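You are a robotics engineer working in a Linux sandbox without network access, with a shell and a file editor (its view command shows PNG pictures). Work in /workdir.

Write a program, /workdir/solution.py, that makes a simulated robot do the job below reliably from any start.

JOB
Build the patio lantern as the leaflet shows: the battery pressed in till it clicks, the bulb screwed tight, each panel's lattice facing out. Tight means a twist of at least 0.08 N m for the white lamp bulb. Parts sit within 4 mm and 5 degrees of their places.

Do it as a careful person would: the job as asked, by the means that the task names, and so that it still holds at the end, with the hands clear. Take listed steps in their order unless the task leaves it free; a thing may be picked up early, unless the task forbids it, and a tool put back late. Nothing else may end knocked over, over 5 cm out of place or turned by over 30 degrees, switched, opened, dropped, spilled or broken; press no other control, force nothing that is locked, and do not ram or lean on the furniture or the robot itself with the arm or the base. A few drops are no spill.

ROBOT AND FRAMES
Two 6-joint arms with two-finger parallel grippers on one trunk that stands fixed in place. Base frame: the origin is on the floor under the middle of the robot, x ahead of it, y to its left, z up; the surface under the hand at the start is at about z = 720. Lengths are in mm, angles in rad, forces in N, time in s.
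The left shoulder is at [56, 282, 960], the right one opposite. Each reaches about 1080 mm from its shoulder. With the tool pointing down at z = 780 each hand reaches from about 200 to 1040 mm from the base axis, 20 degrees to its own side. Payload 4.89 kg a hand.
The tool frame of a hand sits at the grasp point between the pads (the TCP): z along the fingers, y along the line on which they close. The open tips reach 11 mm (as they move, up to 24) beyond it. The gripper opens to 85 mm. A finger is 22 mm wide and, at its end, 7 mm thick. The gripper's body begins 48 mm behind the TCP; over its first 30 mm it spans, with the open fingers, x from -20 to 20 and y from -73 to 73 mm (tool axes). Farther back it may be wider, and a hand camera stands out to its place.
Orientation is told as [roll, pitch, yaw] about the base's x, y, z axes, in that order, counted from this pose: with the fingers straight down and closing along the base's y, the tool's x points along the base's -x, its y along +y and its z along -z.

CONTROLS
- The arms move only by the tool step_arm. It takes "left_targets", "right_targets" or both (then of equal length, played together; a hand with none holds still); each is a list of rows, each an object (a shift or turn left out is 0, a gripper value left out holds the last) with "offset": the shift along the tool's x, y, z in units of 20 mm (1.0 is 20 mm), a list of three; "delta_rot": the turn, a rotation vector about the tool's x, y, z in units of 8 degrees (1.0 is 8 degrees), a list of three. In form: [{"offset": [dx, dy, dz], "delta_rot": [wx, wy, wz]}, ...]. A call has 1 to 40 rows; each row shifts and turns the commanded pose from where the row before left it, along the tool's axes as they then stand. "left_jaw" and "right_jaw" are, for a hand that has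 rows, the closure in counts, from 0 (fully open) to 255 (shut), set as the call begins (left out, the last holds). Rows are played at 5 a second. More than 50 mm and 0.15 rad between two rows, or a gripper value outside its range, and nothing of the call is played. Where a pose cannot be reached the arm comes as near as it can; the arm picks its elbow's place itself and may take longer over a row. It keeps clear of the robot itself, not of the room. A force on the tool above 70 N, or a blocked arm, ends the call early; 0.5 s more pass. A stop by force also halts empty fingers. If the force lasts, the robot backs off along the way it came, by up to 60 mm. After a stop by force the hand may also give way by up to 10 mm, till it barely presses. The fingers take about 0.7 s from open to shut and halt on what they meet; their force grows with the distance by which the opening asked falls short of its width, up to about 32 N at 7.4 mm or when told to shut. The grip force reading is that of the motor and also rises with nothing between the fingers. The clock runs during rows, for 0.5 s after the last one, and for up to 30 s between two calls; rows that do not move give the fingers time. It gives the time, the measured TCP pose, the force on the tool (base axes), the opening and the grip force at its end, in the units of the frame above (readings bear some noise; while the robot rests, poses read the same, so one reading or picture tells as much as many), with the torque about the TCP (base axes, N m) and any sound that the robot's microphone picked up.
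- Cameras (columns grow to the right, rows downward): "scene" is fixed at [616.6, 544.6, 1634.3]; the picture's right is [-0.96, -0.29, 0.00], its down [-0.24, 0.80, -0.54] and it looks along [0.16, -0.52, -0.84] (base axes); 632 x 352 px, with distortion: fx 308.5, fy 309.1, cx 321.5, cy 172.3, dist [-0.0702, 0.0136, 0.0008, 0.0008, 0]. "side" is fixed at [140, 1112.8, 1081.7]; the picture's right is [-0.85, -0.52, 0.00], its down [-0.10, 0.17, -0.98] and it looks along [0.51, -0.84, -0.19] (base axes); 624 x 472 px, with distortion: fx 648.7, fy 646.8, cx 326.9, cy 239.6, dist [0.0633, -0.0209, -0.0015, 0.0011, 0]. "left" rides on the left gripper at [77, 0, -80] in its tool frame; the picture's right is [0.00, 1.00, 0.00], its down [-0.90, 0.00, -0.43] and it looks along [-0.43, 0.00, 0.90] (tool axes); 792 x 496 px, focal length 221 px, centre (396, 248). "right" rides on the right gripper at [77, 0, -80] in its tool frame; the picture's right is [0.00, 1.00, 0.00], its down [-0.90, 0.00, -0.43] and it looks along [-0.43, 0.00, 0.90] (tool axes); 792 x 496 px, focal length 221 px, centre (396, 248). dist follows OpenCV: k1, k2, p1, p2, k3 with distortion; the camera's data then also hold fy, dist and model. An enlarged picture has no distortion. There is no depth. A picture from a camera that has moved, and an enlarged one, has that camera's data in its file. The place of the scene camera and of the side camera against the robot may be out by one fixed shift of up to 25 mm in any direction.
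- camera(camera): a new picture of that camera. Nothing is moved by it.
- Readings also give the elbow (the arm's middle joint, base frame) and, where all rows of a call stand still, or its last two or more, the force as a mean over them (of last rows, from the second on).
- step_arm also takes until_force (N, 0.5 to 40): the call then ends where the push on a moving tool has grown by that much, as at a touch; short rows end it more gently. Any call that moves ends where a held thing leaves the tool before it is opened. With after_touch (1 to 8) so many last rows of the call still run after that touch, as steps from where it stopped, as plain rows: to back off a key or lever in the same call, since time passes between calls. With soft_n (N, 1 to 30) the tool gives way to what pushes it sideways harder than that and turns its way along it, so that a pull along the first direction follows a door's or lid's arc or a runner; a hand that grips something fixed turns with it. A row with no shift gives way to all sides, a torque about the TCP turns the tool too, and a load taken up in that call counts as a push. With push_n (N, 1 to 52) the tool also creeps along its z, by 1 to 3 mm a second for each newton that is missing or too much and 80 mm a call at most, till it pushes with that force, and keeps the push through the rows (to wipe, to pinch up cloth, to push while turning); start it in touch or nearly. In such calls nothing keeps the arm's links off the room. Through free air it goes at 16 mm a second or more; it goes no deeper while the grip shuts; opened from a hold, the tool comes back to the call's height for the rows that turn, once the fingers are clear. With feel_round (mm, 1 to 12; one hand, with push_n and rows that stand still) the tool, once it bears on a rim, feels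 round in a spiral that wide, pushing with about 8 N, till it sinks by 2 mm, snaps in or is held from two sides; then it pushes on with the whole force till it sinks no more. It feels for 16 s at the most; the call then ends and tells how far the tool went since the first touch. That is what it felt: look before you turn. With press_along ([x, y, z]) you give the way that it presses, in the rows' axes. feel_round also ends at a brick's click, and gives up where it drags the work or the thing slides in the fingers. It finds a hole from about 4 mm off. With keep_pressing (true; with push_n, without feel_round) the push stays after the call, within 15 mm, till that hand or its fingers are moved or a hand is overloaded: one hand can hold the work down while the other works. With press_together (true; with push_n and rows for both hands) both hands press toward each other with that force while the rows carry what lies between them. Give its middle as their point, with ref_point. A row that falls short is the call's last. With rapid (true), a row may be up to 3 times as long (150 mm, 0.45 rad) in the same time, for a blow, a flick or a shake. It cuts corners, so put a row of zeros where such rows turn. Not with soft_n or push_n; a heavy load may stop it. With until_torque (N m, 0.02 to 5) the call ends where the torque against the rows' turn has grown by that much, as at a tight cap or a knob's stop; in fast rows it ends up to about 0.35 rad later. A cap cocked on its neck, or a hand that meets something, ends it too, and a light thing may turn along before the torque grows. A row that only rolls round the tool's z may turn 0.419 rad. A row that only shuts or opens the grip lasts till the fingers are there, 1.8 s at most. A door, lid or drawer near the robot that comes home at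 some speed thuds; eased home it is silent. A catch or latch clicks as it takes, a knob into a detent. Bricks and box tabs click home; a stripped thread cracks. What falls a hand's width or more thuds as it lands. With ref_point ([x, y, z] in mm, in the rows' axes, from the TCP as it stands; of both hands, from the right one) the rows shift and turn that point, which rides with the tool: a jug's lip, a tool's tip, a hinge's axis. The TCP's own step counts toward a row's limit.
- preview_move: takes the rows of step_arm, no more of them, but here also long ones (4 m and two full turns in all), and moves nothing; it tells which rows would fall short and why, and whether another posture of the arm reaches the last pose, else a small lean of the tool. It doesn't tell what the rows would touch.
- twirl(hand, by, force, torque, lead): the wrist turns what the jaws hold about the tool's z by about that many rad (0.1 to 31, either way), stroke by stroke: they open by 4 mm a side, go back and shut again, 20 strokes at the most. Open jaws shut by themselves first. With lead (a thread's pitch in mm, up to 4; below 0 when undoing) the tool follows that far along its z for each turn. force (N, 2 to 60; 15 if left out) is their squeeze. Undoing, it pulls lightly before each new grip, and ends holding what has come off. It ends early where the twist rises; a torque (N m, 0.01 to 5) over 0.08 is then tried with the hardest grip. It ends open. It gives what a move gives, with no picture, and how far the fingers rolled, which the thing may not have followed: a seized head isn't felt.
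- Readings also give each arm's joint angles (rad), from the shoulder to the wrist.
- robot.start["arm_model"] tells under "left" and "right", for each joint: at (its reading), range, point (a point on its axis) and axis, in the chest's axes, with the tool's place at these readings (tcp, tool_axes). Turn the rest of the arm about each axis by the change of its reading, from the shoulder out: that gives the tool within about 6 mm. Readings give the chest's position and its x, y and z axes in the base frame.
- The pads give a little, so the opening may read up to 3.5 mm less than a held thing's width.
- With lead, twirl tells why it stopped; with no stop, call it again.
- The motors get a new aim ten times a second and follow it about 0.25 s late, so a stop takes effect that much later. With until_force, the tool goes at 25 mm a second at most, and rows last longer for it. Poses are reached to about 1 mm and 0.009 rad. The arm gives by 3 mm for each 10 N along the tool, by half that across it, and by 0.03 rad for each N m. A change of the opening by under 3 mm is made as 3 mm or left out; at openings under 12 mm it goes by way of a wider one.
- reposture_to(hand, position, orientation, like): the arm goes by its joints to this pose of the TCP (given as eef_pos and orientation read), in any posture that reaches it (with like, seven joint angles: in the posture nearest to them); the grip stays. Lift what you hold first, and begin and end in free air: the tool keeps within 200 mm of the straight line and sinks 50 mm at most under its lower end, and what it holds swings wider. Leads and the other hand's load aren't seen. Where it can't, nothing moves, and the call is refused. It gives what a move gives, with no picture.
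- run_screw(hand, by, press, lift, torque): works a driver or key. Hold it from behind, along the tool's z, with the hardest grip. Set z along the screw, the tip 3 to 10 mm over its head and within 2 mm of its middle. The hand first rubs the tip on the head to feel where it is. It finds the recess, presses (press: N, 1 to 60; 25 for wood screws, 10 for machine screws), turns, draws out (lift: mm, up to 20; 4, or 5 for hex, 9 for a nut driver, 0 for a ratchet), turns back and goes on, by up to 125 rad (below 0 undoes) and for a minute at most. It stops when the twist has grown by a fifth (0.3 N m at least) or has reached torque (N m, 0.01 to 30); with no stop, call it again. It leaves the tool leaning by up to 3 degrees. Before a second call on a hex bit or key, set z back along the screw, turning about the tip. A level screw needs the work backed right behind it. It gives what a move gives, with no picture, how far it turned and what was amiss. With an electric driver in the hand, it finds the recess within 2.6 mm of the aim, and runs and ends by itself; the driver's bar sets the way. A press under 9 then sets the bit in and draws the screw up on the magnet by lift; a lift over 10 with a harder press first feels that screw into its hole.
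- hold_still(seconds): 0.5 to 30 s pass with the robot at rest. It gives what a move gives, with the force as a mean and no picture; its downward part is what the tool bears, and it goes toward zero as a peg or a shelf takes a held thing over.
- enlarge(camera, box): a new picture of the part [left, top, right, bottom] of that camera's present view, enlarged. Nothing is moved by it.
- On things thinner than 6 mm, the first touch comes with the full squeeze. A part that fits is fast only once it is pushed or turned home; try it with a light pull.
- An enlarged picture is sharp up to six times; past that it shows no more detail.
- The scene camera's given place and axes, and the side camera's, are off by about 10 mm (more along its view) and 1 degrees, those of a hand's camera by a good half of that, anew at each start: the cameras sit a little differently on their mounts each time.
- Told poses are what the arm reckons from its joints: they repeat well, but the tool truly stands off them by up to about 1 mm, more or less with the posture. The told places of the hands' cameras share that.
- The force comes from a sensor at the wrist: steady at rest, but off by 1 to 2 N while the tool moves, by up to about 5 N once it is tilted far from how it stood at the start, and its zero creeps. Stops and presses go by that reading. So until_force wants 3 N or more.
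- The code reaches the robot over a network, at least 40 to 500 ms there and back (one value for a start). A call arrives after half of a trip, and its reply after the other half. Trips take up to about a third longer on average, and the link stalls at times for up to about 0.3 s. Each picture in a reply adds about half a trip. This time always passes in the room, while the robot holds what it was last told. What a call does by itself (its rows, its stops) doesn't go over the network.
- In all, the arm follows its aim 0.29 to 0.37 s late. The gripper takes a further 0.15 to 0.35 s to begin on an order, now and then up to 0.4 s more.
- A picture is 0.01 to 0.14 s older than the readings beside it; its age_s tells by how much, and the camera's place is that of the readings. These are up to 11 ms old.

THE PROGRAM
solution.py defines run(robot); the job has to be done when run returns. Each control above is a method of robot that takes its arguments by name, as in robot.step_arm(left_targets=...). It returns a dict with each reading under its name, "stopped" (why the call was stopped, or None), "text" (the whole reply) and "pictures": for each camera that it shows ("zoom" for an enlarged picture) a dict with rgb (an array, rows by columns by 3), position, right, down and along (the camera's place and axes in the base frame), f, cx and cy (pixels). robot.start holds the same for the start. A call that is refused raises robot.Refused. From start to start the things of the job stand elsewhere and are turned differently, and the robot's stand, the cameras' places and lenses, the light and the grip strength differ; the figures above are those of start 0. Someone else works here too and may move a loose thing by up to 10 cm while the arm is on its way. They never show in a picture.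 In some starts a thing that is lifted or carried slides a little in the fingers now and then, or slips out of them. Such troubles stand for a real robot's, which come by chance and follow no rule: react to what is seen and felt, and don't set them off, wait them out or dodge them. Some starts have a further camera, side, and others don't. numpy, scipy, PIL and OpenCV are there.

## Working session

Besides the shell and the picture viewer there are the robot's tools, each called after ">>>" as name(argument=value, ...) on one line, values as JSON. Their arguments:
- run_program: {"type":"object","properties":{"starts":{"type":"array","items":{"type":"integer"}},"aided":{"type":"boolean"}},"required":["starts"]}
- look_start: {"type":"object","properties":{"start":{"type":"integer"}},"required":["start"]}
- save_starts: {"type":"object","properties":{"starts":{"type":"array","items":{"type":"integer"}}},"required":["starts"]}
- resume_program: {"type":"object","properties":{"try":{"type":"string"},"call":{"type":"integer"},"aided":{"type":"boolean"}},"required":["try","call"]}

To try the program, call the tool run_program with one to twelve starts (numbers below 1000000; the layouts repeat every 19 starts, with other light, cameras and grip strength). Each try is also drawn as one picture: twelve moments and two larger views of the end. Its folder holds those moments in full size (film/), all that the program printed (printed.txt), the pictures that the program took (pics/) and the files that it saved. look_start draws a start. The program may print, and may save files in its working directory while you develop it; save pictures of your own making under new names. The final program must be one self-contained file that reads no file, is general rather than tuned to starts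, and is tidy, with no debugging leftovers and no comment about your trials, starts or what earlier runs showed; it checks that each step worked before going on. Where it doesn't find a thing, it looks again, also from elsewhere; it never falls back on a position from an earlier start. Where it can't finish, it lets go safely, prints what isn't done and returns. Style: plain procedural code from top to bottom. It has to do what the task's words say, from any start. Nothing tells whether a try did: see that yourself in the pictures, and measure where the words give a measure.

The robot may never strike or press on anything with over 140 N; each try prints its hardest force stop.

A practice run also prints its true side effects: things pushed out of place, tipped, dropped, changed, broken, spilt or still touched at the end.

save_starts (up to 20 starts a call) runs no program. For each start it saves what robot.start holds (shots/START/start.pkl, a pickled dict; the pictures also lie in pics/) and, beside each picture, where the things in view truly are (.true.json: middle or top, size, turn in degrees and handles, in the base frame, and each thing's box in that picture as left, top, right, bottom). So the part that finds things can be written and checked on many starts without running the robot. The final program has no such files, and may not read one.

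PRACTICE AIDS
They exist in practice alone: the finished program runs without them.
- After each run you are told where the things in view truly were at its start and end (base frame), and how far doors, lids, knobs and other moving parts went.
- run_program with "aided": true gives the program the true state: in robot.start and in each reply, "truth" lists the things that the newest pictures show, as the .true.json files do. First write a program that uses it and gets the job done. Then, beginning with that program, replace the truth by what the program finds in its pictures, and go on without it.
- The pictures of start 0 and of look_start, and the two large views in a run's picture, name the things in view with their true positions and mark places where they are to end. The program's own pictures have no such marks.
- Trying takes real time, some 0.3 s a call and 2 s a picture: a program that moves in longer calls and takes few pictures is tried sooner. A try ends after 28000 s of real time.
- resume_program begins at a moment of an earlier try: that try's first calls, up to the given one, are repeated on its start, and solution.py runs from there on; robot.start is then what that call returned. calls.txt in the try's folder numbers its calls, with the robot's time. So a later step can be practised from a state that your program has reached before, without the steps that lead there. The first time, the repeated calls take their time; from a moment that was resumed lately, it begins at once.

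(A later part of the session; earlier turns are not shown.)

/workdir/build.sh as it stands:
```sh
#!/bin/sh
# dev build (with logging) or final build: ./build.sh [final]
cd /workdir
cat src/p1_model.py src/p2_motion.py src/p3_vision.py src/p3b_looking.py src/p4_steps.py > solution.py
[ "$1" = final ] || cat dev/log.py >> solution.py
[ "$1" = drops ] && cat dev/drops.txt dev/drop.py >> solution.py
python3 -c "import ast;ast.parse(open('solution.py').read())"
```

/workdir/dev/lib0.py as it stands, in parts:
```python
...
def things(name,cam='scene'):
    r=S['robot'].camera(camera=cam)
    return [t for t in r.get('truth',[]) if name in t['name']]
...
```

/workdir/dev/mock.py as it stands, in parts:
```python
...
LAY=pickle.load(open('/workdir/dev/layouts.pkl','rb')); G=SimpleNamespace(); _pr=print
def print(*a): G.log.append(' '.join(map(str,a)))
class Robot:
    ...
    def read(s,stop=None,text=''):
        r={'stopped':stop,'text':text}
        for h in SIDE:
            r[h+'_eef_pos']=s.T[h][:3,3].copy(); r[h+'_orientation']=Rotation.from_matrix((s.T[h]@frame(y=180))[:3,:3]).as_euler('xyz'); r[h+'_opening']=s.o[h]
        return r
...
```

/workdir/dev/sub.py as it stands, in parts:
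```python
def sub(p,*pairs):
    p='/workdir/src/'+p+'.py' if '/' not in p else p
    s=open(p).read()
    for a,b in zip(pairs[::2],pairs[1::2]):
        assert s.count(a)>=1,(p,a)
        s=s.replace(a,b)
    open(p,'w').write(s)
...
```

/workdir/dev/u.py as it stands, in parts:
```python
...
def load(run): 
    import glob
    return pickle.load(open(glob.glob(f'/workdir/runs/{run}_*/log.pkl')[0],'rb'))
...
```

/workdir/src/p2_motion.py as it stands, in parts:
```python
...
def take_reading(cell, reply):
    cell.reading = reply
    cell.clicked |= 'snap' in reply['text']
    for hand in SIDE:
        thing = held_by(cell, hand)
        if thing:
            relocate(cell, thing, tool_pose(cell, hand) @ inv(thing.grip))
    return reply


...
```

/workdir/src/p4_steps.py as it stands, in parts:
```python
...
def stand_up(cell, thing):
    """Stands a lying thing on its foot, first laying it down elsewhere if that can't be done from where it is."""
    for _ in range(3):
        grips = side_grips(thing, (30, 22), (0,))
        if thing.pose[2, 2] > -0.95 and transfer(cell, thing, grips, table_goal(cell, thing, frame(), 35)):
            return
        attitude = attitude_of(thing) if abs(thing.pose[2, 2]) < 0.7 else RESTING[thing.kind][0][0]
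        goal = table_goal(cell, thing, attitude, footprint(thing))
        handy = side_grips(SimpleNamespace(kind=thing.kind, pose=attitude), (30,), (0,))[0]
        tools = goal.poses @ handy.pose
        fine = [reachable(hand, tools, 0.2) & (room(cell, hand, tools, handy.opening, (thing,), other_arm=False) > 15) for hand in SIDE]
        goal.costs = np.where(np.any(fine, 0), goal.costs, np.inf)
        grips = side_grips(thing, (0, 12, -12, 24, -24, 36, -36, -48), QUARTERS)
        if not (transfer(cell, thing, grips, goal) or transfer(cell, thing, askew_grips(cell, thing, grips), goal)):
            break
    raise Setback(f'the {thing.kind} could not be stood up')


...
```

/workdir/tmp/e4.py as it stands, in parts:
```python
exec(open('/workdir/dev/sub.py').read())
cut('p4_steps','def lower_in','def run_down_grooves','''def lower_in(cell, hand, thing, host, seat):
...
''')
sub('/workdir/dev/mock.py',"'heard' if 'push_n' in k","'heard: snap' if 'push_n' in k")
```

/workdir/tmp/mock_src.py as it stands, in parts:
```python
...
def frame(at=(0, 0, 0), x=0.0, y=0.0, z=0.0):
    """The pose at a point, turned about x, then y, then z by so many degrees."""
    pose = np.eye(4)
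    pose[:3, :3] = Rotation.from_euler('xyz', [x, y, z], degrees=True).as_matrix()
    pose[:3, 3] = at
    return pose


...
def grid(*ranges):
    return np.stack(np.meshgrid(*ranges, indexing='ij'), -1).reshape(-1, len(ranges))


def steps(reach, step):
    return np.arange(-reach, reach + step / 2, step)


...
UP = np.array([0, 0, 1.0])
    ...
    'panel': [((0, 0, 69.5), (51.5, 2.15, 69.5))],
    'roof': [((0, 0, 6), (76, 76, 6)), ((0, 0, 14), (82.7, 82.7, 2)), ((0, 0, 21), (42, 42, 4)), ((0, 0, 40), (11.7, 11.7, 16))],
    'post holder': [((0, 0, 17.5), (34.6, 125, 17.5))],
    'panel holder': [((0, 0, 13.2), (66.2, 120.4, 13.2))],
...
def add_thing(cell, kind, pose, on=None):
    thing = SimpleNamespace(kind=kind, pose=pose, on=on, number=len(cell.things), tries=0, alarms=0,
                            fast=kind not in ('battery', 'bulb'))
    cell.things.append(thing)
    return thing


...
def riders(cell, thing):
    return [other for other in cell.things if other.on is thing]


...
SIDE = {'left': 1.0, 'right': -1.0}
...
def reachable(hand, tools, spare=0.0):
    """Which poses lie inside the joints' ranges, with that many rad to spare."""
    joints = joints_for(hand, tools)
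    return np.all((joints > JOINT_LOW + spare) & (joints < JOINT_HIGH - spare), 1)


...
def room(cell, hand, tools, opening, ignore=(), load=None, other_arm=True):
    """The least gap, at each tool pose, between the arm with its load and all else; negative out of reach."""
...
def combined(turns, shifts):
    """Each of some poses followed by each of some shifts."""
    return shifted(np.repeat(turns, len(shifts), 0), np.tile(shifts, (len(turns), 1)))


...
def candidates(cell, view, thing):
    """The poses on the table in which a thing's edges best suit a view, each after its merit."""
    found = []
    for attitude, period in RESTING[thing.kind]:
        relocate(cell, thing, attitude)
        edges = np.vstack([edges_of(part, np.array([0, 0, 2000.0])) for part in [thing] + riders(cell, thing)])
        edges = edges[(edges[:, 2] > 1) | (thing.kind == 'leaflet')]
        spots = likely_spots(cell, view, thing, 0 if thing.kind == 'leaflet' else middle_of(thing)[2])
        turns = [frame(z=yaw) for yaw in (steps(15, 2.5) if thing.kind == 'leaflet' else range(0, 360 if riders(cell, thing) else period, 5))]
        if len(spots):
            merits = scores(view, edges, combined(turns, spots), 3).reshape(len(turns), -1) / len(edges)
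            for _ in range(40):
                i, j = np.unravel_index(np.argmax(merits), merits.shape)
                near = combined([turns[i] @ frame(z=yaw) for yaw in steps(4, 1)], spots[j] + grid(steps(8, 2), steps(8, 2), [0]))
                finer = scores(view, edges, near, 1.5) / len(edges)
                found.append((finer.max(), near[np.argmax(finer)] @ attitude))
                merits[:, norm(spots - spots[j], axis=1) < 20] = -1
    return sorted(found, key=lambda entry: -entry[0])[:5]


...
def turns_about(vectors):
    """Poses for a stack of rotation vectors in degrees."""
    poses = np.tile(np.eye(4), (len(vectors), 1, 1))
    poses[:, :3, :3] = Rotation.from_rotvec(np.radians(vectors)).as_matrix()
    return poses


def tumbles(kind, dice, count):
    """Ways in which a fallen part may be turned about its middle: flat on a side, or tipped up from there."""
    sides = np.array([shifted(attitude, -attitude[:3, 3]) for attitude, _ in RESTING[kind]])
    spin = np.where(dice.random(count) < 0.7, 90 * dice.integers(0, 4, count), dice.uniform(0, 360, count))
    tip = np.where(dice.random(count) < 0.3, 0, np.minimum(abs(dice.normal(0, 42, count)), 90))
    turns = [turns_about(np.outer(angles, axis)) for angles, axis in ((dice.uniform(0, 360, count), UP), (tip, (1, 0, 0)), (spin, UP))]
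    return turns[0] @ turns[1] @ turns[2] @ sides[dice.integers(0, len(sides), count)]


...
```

```bash
cd /workdir && cat dev/log.py dev/mock.py dev/wedge.py dev/drop.py dev/drops.txt dev/sub.py
```

```text
# ======== dev: logging wrapper
import pickle, traceback
np.set_printoptions(precision=1,suppress=True,linewidth=170)
NAMES={'base':'lantern base','battery':'green battery pack','bulb':'white lamp bulb','post':'grooved post','panel':'lattice panel','roof':'lantern roof','post holder':'post holder','panel holder':'panel holder','leaflet':'leaflet'}
HALF={'base':23.5,'battery':18,'bulb':37,'post':78,'panel':69.5,'roof':28,'post holder':17,'panel holder':14}
_LOG=[]; _TXT=open('trace.txt','w'); _CELL=[None]
def _say(*a): print(*a,file=_TXT,flush=True)
class _Spy:
    def __init__(s,r): s.r=r; s.start=r.start; s.Refused=r.Refused; s.n=0
    def __getattr__(s,name):
        f=getattr(s.r,name)
        def g(**kw):
            r=f(**kw); s.n+=1; _keep(r)
            import inspect
            st='/'.join([x.function for x in inspect.stack(0)[1:12][::-1] if x.function not in('play','g','<lambda>','run','<module>','_run','_run_module_as_main','_run_code','install_next','follow')][-3:])
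            ex=[l for l in r['text'].split('\n') if l and not l.startswith(('left_','right_','chest','time_s','left joints','right joints','truth'))]
            if 'time_s' in r and name not in('camera','enlarge'):
                h=kw.get('hand') or ('left' if 'left_targets' in kw else 'right')
                opts={k:v for k,v in kw.items() if 'targets' not in k}
                e=''
                c=_CELL[0]
                if c and r.get('truth'):
                    th=held_by(c,h)
                    if th:
                        T=frame(r[h+'_eef_pos'],*np.degrees(r[h+'_orientation']))@frame(y=180); P=T@inv(th.grip); m=(P@[0,0,HALF[th.kind],1])[:3]
                        tt=sorted([t for t in r['truth'] if t['name']==NAMES[th.kind]],key=lambda t:norm(t['centre']-m))
                        if tt: e=f"HELD {th.kind} d={T[:3,:3].T@(tt[0]['centre']-m)} tilt={tt[0]['tilt']}/{np.degrees(np.arccos(min(P[2,2],1))):.0f}"
                _say(s.n,f"t={r['time_s']:.0f}",h[0],st,len(kw.get(h+'_targets',[])),opts or '',np.array(r[h+'_eef_pos']),'F',np.array(r[h+'_force']),'o',r[h+'_opening'],e,ex or '')
            else: _say(s.n,st,name,kw)
            return r
        return g
_run=run; _take=take_reading
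def take_reading(cell,reply):
    _CELL[0]=cell; return _take(cell,reply)
_route=route; _NR=[0]
def _state(cell):
    import copy
    return copy.deepcopy(SimpleNamespace(**{k:({a:b for a,b in v.items() if a not in('pictures','arm_model','text')} if k=='reading' else v) for k,v in vars(cell).items() if k!='robot'}))
def route(cell,*a,**k):
    r=_route(cell,*a,**k)
    if r is None and _NR[0]<6 and len(a)<=5 and not k:
        _NR[0]+=1; pickle.dump((_state(cell),a),open(f'route{_NR[0]}.pkl','wb'))
    return r
_print=print
def print(*a,**k):
    if not str(a[0]).startswith('Setback'): _print(*a,**k)
    if 'file' not in k: _print('>>>',*a,file=_TXT,flush=True)
def run(robot):
    try: _run(_Spy(robot))
    except Exception as e: _say(traceback.format_exc()); _print('CRASH',repr(e)[:100],traceback.extract_tb(e.__traceback__)[-1].name)
    finally:
        if _LOG: pickle.dump(_LOG,open('log.pkl','wb'))

# perception logging: every picture with the state before it
_TRUTH={}; _SHOTS=[]
def _keep(r):
    for t in r.get('truth',[]):
        _TRUTH.setdefault(t['name'],[]); L=_TRUTH[t['name']]
        if t['name'] in ('grooved post','lattice panel'): L[:]=[x for x in L if norm(np.subtract(x['centre'],t['centre']))>12][-8:]+[t]
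        else: L[:]=[t]
def _err(thing):
    L=_TRUTH.get(NAMES[thing.kind])
    if not L: return 'no truth'
    m=(thing.pose@[0,0,HALF.get(thing.kind,0),1])[:3]
    t=min(L,key=lambda t:norm(t['centre']-m)); c=np.array(t['centre'],float)
    if thing.kind=='leaflet': m=m+96*thing.pose[:3,0]*[1,1,0]/norm(thing.pose[:2,0])+[0,0,133]
    if t['tilt']>60: e=(np.degrees(np.arctan2(thing.pose[1,2],thing.pose[0,2]))-t['yaw']-(-90 if thing.kind=='battery' else 90)+180)%360-180
    else:
        per={'base':360,'panel':360,'bulb':1e-9,'battery':180}.get(thing.kind,90); e=(heading(thing.pose)-t['yaw']+per/2)%per-per/2
    return f"d={m-c} yaw={e:.1f} tilt={np.degrees(np.arccos(min(thing.pose[2,2],1))):.1f}/{t['tilt']}"
def report(cell):
    for h in SIDE: _say(h,'mount',cell.mount_error[h][:3,3],np.round(np.degrees(Rotation.from_matrix(cell.mount_error[h][:3,:3]).as_rotvec()),2).tolist())
    for t in cell.things:
        if t.on is None or t.on=='lost': _say(' ',t.kind,t.on or _err(t))
        else: _say(' ',t.kind,_err(t))
if 'view_from' in globals():
    _view_from=view_from
    def view_from(cell,hand,picture):
        v=_view_from(cell,hand,picture); v.n=cell.robot.n
        pickle.dump((_state(cell),hand,picture,dict(_TRUTH)),open(f'v{v.n:04d}.pkl','wb'))
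        return v
    _refine=refine
    def refine(cell,views,movers):
        r=_refine(cell,views,movers)
        import inspect
        if not {'search','look_round'}&{x.function for x in inspect.stack(0)[1:8]}:
            for m,a in zip(movers,r): _say('      fit',[v.n for v in views],m[0].kind,f'{a:.2f}',_err(m[0]))
        return r
    _rwr=right_way_round
    def right_way_round(cell,view,thing):
        a=_rwr(cell,view,thing); _say('      cand',view.n,thing.kind,f'{a:.2f}',_err(thing)); return a
    _survey=survey
    def survey(cell):
        lost=any(t.on=='lost' for t in cell.things); _survey(cell)
        if lost: report(cell)
    _lv=lattice_vote
    def lattice_vote(cell,view,panel):
        r=_lv(cell,view,panel); _say('      vote',view.n,panel.number,r); return r
    _sm=solve_mount
    def solve_mount(*a):
        r=_sm(*a); _say('      mount',r[0][:3,3],np.round(np.degrees(Rotation.from_matrix(r[0][:3,:3]).as_rotvec()),2).tolist(),f'worst {r[2]:.2f}'); return r

    _bp=between_posts
    def between_posts(cell,pose):
        r=_bp(cell,pose); a,b=[top_of(p) for p in posts_beside(cell,pose)]; th=held_by(cell,cell.hand)
        _say('      grooves span',f'{norm(a-b):.1f}','aim',(inv(pose)@r)[:3,3],'off',(inv(r)@th.pose)[:3,3]); return r
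    _pa=parts_amiss
    def parts_amiss(cell,views):
        r=_pa(cell,views); th=held_by(cell,cell.hand)
        if th and th.kind=='panel':
            a,b=[top_of(p) for p in posts_beside(cell,th.pose)]; _say('      span',f'{norm(a-b):.1f}','z',f'{th.pose[2,3]:.0f}','amiss',[p.kind for p in r])
        return r
    _mt=map_table
    def map_table(cell):
        _mt(cell); E=cell.table; E=E[np.argsort(np.arctan2(E[:,1],E[:,0]))]
        _say('      table',np.array([np.linalg.solve(np.array([a[:2],b[:2]]),-np.array([a[2],b[2]])) for a,b in zip(E,np.roll(E,1,0))]).round().tolist())
    _lr=look_round
    def look_round(cell,thing):
        import time; t=time.process_time(); _lr(cell,thing); _say('      look_round',thing.kind,thing.on,thing.pose[:3,3],thing.pose[:3,2]*10,_err(thing),f'cpu {time.process_time()-t:.0f}')
# kinematic mock: belief = truth; checks planning and code paths.  usage: mock.py scenario seeds
import sys,pickle,time,traceback,inspect
exec(compile(''.join(open(f'/workdir/src/{f}.py').read() for f in ('p1_model','p2_motion','p3_vision','p3b_looking','p4_steps')),'/workdir/tmp/mock_src.py','exec'))
open('/workdir/tmp/mock_src.py','w').write(''.join(open(f'/workdir/src/{f}.py').read() for f in ('p1_model','p2_motion','p3_vision','p3b_looking','p4_steps')))
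np.set_printoptions(precision=0,suppress=True,linewidth=170)
LAY=pickle.load(open('/workdir/dev/layouts.pkl','rb')); G=SimpleNamespace(); _pr=print
def print(*a): G.log.append(' '.join(map(str,a)))
class Robot:
    class Refused(Exception): pass
    def __init__(s):
        s.T={'left':pointing((650,268,1033)),'right':pointing((681,-283,1020))}; s.o={'left':85.,'right':85.}; s.t=0; s.w=0; s.start=s.read()
    def read(s,stop=None,text=''):
        r={'stopped':stop,'text':text}
        for h in SIDE:
            r[h+'_eef_pos']=s.T[h][:3,3].copy(); r[h+'_orientation']=Rotation.from_matrix((s.T[h]@frame(y=180))[:3,:3]).as_euler('xyz'); r[h+'_opening']=s.o[h]
        return r
    def step_arm(s,**k):
        h='left' if 'left_targets' in k else 'right'; c=G.cell; th=held_by(c,h); s.t+=1+.2*len(k[h+'_targets'])
        assert 1<=len(k[h+'_targets'])<=40
        if h+'_jaw' in k: s.o[h]=max(85*(1-k[h+'_jaw']/255),s.w if k[h+'_jaw']==255 else 0)
        for r in k[h+'_targets']:
            d=np.r_[np.array(r.get('offset',[0,0,0]))*20,np.radians(8)*np.array(r.get('delta_rot',[0,0,0]))]
            if norm(d[:3])>50 or norm(d[3:])>(.419 if not d[:5].any() else .15): raise s.Refused('row too long')
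            T=s.T[h]@screw(d)
            if not reachable(h,T[None],-.035)[0]: return s.read(None,'out of reach')
            s.T[h]=T
            if th and G.drop and G.drop(c,h,th,T): s.o[h]=0; return s.read()
            if k.get('until_force',99)<6 and 'line_up' not in [f.function for f in inspect.stack(0)[:6]]:
                if th: p=placed(T@inv(th.grip),outline(th.kind)); o=[x for x in besides(c,th)]
                else: p=placed(T,np.array([(x,y*(s.o[h]/2+3),tip_reach(s.o[h])) for y in(1,-1) for x in (11,-11)]))+(0,0,1.5); o=c.things
                if (p[:,2]-heights(c,p,o)).min()<0: return s.read('force')
        return s.read(None,'heard: snap' if 'push_n' in k else '')
    def twirl(s,**k): return s.read(None,'rose to the torque')
def true_pose(t):
    if t.number in G.true: relocate(G.cell,t,G.true.pop(t.number))
def find(cell,things,hands=None):
    for t in things:
        if t.on=='lost':
            if t.kind in SEATS and not held_by(cell,cell.hand):
                park(cell,OTHER[cell.hand]); spot=middle_of(t)*(1,1,0)+(TABLE+50)*UP; n=0
                for yaw,lean,height in ((-70,25,1020),(0,28,1020),(70,25,1020),(0,-5,1060)):
                    tool=vantage(cell,cell.hand,spot,yaw*SIDE[cell.hand],lean,height)
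                    if tool is not None: travel(cell,cell.hand,tool); n+=1
                if n<3: print('views',n)
            else: man_lookout(cell,LOOKOUTS[0])
            true_pose(t); t.on=None
def survey(cell): find(cell,[t for t in cell.things if t.on=='lost' and not t.tries])
def look_at(cell,hand,thing,*a):
    m=thing.on or thing
    if G.mover: G.mover(cell,m)
    if m.number in G.true: m.on='lost'; raise Setback(f'the {m.kind} is not where it was')
def look_at_load(cell,hand,thing,host=None):
    if host:
        if cell.watcher is None: print('no watcher',thing.kind)
        look_at(cell,hand,host)
def look_with_both(*a): return [1,1]
def fit_with_host(*a): return [1,1]
def parts_amiss(*a): return []
def look_at_grooves(*a): pass
def lower_in(cell,hand,thing,host,seat): return glide(cell,hand,host.pose@seat@thing.grip,5)
run_down_grooves=lower_in
_co=close_on
def close_on(cell,hand,thing,grip):
    cell.robot.w=grip.width-.5; G.z0=cell.aim[hand][2,3]; _co(cell,hand,thing,grip); G.picks.append(thing.kind); G.fresh=True
_su=set_up
def set_up(robot):
    c=G.cell=_su(robot); c.table,th=LAY[G.layout]; c.calibrated=set(SIDE)
    for t,(k,P) in zip(c.things,th):
        t.pose=P.copy()
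        if t.on=='lost': t.on=None
    return c
_sl=slide
def slide(*a): print('slide'); _sl(*a)
def rest(c,t,P):
    p=placed(P,outline(t.kind)); return raised(P,-(p[:,2]-heights(c,p,besides(c,t))).min())
def fallen(c,t,P,rng):
    """a flat pose near where it fell, not straddling anything"""
    for _ in range(300):
        A=RESTING[t.kind][0][0] if t.kind!='roof' else frame()
        if t.kind=='panel' and rng.random()<.5: A=frame(y=180)@A
        at=P[:3,3]*(1,1,0)+np.r_[rng.normal(0,{'roof':8,'battery':20,'bulb':50}.get(t.kind,70),2),0]
        if t.kind=='panel':
            at=P[:3,3]*(1,1,0)+P[:3,1]*rng.choice([-1,1])*rng.uniform(70,95)+np.r_[rng.normal(0,12,2),0]; yaw=heading(P)+rng.normal(0,10)+180*rng.integers(2)
        else: yaw=rng.uniform(0,360)
        Q=rest(c,t,frame(at,z=yaw)@A); o=SimpleNamespace(kind=t.kind,pose=Q); m=middle_of(o); low=placed(Q,outline(t.kind))[:,2].min()
        if low>TABLE+40 or inside_table(c,m)<10: continue
        if abs(heights(c,m[None],besides(c,t))[0]-low)<1: return Q
        if t.kind in SLOTS:   # ramp
            p=placed(Q,outline(t.kind)); on=p[abs(heights(c,p,besides(c,t))-p[:,2])<1]; d=(on.mean(0)-m)*(1,1,0); d/=norm(d)+1e-9
            if t.kind=='post': d=Q[:3,2]*np.sign(Q[:3,2]@d)
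            piv=on[np.argmin(on@d)]; L=((piv-p)@d).max()
            if L>60:
                ax=np.cross(d,UP); Q=frame(piv)@screw(np.r_[0,0,0,ax*np.arcsin((low-TABLE)/L)])@frame(-piv)@Q
                if gaps(placed(Q,outline(t.kind))+3*UP,besides(c,t)).min()>0: return Q
    return None
def one(scen,seed):
    rng=np.random.default_rng(seed); G.layout=sorted(LAY)[seed%len(LAY)]; G.log=[]; G.true={}; G.picks=[]; G.drop=G.mover=None; R=Robot()
    if scen.startswith('drop'):
        kinds=scen.split(':')[1].split(','); kind=kinds[rng.integers(len(kinds))]; nth=rng.integers(1,{'post':5,'panel':5,'roof':2}.get(kind,3))
        def drop(c,h,t,T):
            if t.kind==kind and G.picks.count(kind)==nth and T[2,3]>G.z0+35:
                G.drop=None; Q=fallen(c,t,T@inv(t.grip),rng)
                if Q is None: print('no fall'); return False
                G.true[t.number]=Q; print(f'DROP {kind}#{nth} at {middle_of(SimpleNamespace(kind=kind,pose=Q))}'); return True
        G.drop=drop
    if scen.startswith('move'):
        kind=scen.split(':')[1]; skip=[int(scen.split(':')[2]) if scen.count(':')>1 else 0]
        def mover(c,t):
            if t.kind==kind:
                skip[0]-=1
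                if skip[0]>=0: return
                for _ in range(200):
                    a=rng.uniform(0,360); Q=shifted(turned_round(t,rng.uniform(-20,20)),frame(z=a)[:3,0]*rng.uniform(60,100))
                    p=placed(Q,outline(t.kind))
                    if gaps(placed(line(t.pose,Q,20)[1:],outline(t.kind)),[o for o in besides(c,t) if o.on is not t]).min()>5 and inside_table(c,p).min()>10: break
                else: print('no move'); Q=t.pose
                G.mover=None; G.true[t.number]=Q; print(f'MOVE {kind} {t.pose[:2,3]}->{Q[:2,3]}')
        G.mover=mover
    t0=time.process_time()
    try: run(R)
    except Exception: G.log.append('CRASH '+traceback.format_exc()[-700:])
    out=[]; 
    for l in G.log:
        l=l.replace('Setback: ','')
        if out and out[-1][0]==l: out[-1][1]+=1
        else: out.append([l,1])
    ok='built' in G.log[-1]
    if not ok or VERB: _pr(scen,seed,'L',G.layout,f'{R.t:.0f}s cpu {time.process_time()-t0:.0f} picks {len(G.picks)}',' '.join(l+(f' x{n}' if n>1 else '') for l,n in out)[:900],flush=True)
    return ok
if __name__=='__main__':
    VERB='-v' in sys.argv; r=[one(sys.argv[1],s) for s in eval(sys.argv[2])]; _pr(sys.argv[1],sum(r),'of',len(r))

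# ======== dev: a deliberate misalignment on the first try of each panel
_rdg=run_down_grooves; _DONE=set(); _RNG=np.random.default_rng()
def run_down_grooves(cell,hand,panel,base,seat):
    off=0
    if panel.number not in _DONE:
        _DONE.add(panel.number); off=_RNG.choice([-1,1])*_RNG.uniform(2,4.2)
        glide(cell,hand,shifted(cell.aim[hand],off*panel.pose[:3,0]),5,rest=1)
    r=_rdg(cell,hand,panel,base,seat); _say(f'WEDGE off {off:.1f} result {r} proud {standing_proud(panel,base,seat):.0f}'); return r

# ======== dev: rehearsed drops
import os, re as _re
_START=int(_re.search(r'start(\d+)',os.getcwd())[1]); _PLAN=dict(_DROPS.get(_START,{})); _PICKS={}; _ARMED=[None]; _rng=np.random.default_rng(_START)
_close_on=close_on
def close_on(cell,hand,thing,grip):
    _close_on(cell,hand,thing,grip)
    key=thing.kind if thing.kind not in SLOTS else thing.number
    _PICKS[key]=_PICKS.get(key,0)+1; _ARMED[0]=None; todo=_PLAN.get(thing.kind,[])
    if todo and (thing.kind not in SLOTS or _PICKS[key]==1):
        when=todo.pop(0)
        if when: _ARMED[0]=(thing,when,cell.aim[hand][:3,3].copy())
_follow=follow
def follow(cell,hand,path,opening=None,rest=0,**o):
    a=_ARMED[0]
    if a and held_by(cell,hand) is a[0]:
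        thing,when,at=a; rise=path[:,2,3]-at[2]; far=norm(path[:,:2,3]-at[:2],axis=1); k=None
        if when>1 and rise[-1]>=when and rise[0]<when:
            k=int(np.argmax(rise>=when)); t=(when-rise[k-1])/(rise[k]-rise[k-1]); path=np.vstack([path[:k],shifted(path[k],(t-1)*(path[k,:3,3]-path[k-1,:3,3]))[None]])
        elif when<=1 and abs(far[-1]-far[0])>60:
            k=max(1,int(round(when*(len(path)-1)))); path=path[:k+1]
        if k:
            _ARMED[0]=None; _follow(cell,hand,path); _say('>>> DROP',thing.kind,when)
            cell.robot.step_arm(**{hand+'_targets':[STILL]*3,hand+'_jaw':int(255*(1-min(thing.width+9,85)/85))})
            return play(cell,hand,[STILL]*4,0)
    return _follow(cell,hand,path,opening,rest,**o)

_DROPS={13:{'panel':[35,45,35,45]},14:{'panel':[45,30,60,40]},15:{'panel':[60,40,45,50]},16:{'panel':[50,60,30,40]},17:{'panel':[100,0,90,0]},18:{'panel':[.5,0,.3,0]},7:{'panel':[0,.6,0,1]},
0:{'battery':[0,50],'bulb':[50,0,50],'post':[40,60,100,.5],'roof':[60]},19+1:{'battery':[100,0,.5],'bulb':[0,50],'post':[60,45,0,1],'roof':[.4]},19+2:{'battery':[0,1],'bulb':[0,100],'post':[50,.4,80,0],'roof':[1]},
19+3:{'bulb':[0,1],'post':[70,50,.7,35]},19+4:{'battery':[.5],'bulb':[.5],'post':[100,0,60,60]}}
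def sub(p,*pairs):
    p='/workdir/src/'+p+'.py' if '/' not in p else p
    s=open(p).read()
    for a,b in zip(pairs[::2],pairs[1::2]):
        assert s.count(a)>=1,(p,a)
        s=s.replace(a,b)
    open(p,'w').write(s)
def cut(p,start,end,new):
    p='/workdir/src/'+p+'.py'; s=open(p).read(); i=s.index(start); j=s.index(end,i) if end else len(s)
    open(p,'w').write(s[:i]+new+s[j:])
```

```bash
cd /workdir && grep -h -i 'snap' runs/02[0-2]_start*/trace.txt | sed -E 's/.*\[(.{0,220})$/\1/' | sed -E 's/[0-9]+(\.[0-9]+)?/N/g' | sort | uniq -c | sort -rn | head -20; echo; grep -h 'feel_round' runs/0*_start*/trace.txt | sed -E "s/.*(\[['\"].*)$/\1/" | sed -E 's/[0-9]+(\.[0-9]+)?/N/g' | sort | uniq -c | sort -rn | head -20; awk 'length>128{print FILENAME": "FNR": "length}' src/*.py; python3 -c "
import pickle;d=pickle.load(open('shots/0/start.pkl','rb'));print('snap' in d['text'], d.keys())"
```

```text
     31 'heard: snap']

      2 ['the right tool went since the first touch: [-N, N, -N]']
      1 ['the right tool went since the first touch: [N, N, -N]']
      1 ['the right tool went since the first touch: [N, -N, -N]']
      1 ['the left tool went since the first touch: [N, N, -N]', 'stopped in row N (left hand): it sank and bears again, or is held from two sides; the commanded pose is now the measured one']
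      1 ['the left tool went since the first touch: [N, -N, -N]', 'stopped in row N (left hand): it sank and bears again, or is held from two sides; the commanded pose is now the measured one']
      1 ['the left tool went since the first touch: [-N, N, -N]', 'stopped in row N (left hand): it sank and bears again, or is held from two sides; the commanded pose is now the measured one']
src/p1_model.py: 97: 129
src/p3b_looking.py: 70: 142
src/p3b_looking.py: 75: 129
src/p3b_looking.py: 193: 135
src/p4_steps.py: 266: 136
False dict_keys(['stopped', 'text', 'time_s', 'left_eef_pos', 'left_orientation', 'left_force', 'left_wrist_torque', 'left_opening', 'left_grasp_force', 'left_joint angles', 'left_elbow', 'right_eef_pos', 'right_orientation', 'right_force', 'right_wrist_torque', 'right_opening', 'right_grasp_force', 'right_joint angles', 'right_elbow', 'chest position', 'chest axes', 'pictures', 'arm_model'])
```

```bash
cd /workdir && cat > tmp/ed.py <<'EOF'
exec(open('/workdir/dev/sub.py').read())
sub('p2_motion',"cell.clicked |= 'snap' in reply['text']","cell.clicked |= 'snap' in reply['text'].partition('heard')[2]")
sub('p1_model',"""    thing = SimpleNamespace(kind=kind, pose=pose, on=on, number=len(cell.things), tries=0, alarms=0,
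                            fast=kind not in ('battery', 'bulb'))
    cell.things.append(thing)
    return thing
""","""    \"\"\"Notes a thing. It is 'on' a holder, the base or a hand, on nothing if it rests loose, or 'lost'.\"\"\"
    cell.things.append(SimpleNamespace(kind=kind, pose=pose, on=on, tries=0, alarms=0, fast=kind not in ('battery', 'bulb')))
""",
"""    'roof': [((0, 0, 6), (76, 76, 6)), ((0, 0, 14), (82.7, 82.7, 2)), ((0, 0, 21), (42, 42, 4)), ((0, 0, 40), (11.7, 11.7, 16))],""",
"""    'roof': [((0, 0, 6), (76, 76, 6)), ((0, 0, 14), (82.7, 82.7, 2)), ((0, 0, 21), (42, 42, 4)),
             ((0, 0, 40), (11.7, 11.7, 16))],""")
sub('p3b_looking',"""        turns = [frame(z=yaw) for yaw in (steps(15, 2.5) if thing.kind == 'leaflet' else range(0, 360 if riders(cell, thing) else period, 5))]
""","""        yaws = steps(15, 2.5) if thing.kind == 'leaflet' else range(0, 360 if riders(cell, thing) else period, 5)
        turns = [frame(z=yaw) for yaw in yaws]
""",
"""                near = combined([turns[i] @ frame(z=yaw) for yaw in steps(4, 1)], spots[j] + grid(steps(8, 2), steps(8, 2), [0]))
""","""                shifts = spots[j] + grid(steps(8, 2), steps(8, 2), [0])
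                near = combined([turns[i] @ frame(z=yaw) for yaw in steps(4, 1)], shifts)
""",
"""    turns = [turns_about(np.outer(angles, axis)) for angles, axis in ((dice.uniform(0, 360, count), UP), (tip, (1, 0, 0)), (spin, UP))]
""","""    yaw = dice.uniform(0, 360, count)
    turns = [turns_about(np.outer(angles, axis)) for angles, axis in ((yaw, UP), (tip, (1, 0, 0)), (spin, UP))]
""")
sub('p4_steps',"""        fine = [reachable(hand, tools, 0.2) & (room(cell, hand, tools, handy.opening, (thing,), other_arm=False) > 15) for hand in SIDE]
""","""        fine = [reachable(hand, tools, 0.2) & (room(cell, hand, tools, handy.opening, (thing,), other_arm=False) > 15)
                for hand in SIDE]
""")
sub('/workdir/dev/log.py',"_run=run; _take=take_reading","""_add=add_thing
def add_thing(cell,*a,**k):
    _add(cell,*a,**k); cell.things[-1].number=len(cell.things)-1
_run=run; _take=take_reading""")
sub('/workdir/dev/mock.py',"c.table,th=LAY[G.layout]; c.calibrated=set(SIDE)","c.table,th=LAY[G.layout]; c.calibrated=set(SIDE)\n    for i,t in enumerate(c.things): t.number=i")
EOF
python3 tmp/ed.py && grep -n 'add_thing' src/*.py && awk 'length>128{print FILENAME": "FNR": "length}' src/*.py; ./build.sh && (OMP_NUM_THREADS=1 python3 dev/mock.py none 'range(19)' & OMP_NUM_THREADS=1 python3 dev/mock.py drop:panel,post,bulb,battery 'range(19)'; wait); du -sh runs; df -h /workdir | tail -1
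```

```text
src/p1_model.py:131:def add_thing(cell, kind, pose, on=None):
src/p4_steps.py:754:        add_thing(cell, kind, frame(), 'lost')
src/p4_steps.py:757:            add_thing(cell, kind, slot @ LEAN[kind], the(cell, kind + ' holder'))
none 19 of 19
drop:panel,post,bulb,battery 19 of 19
17G	runs
/dev/vda        252G   19G   63G  23% /
```

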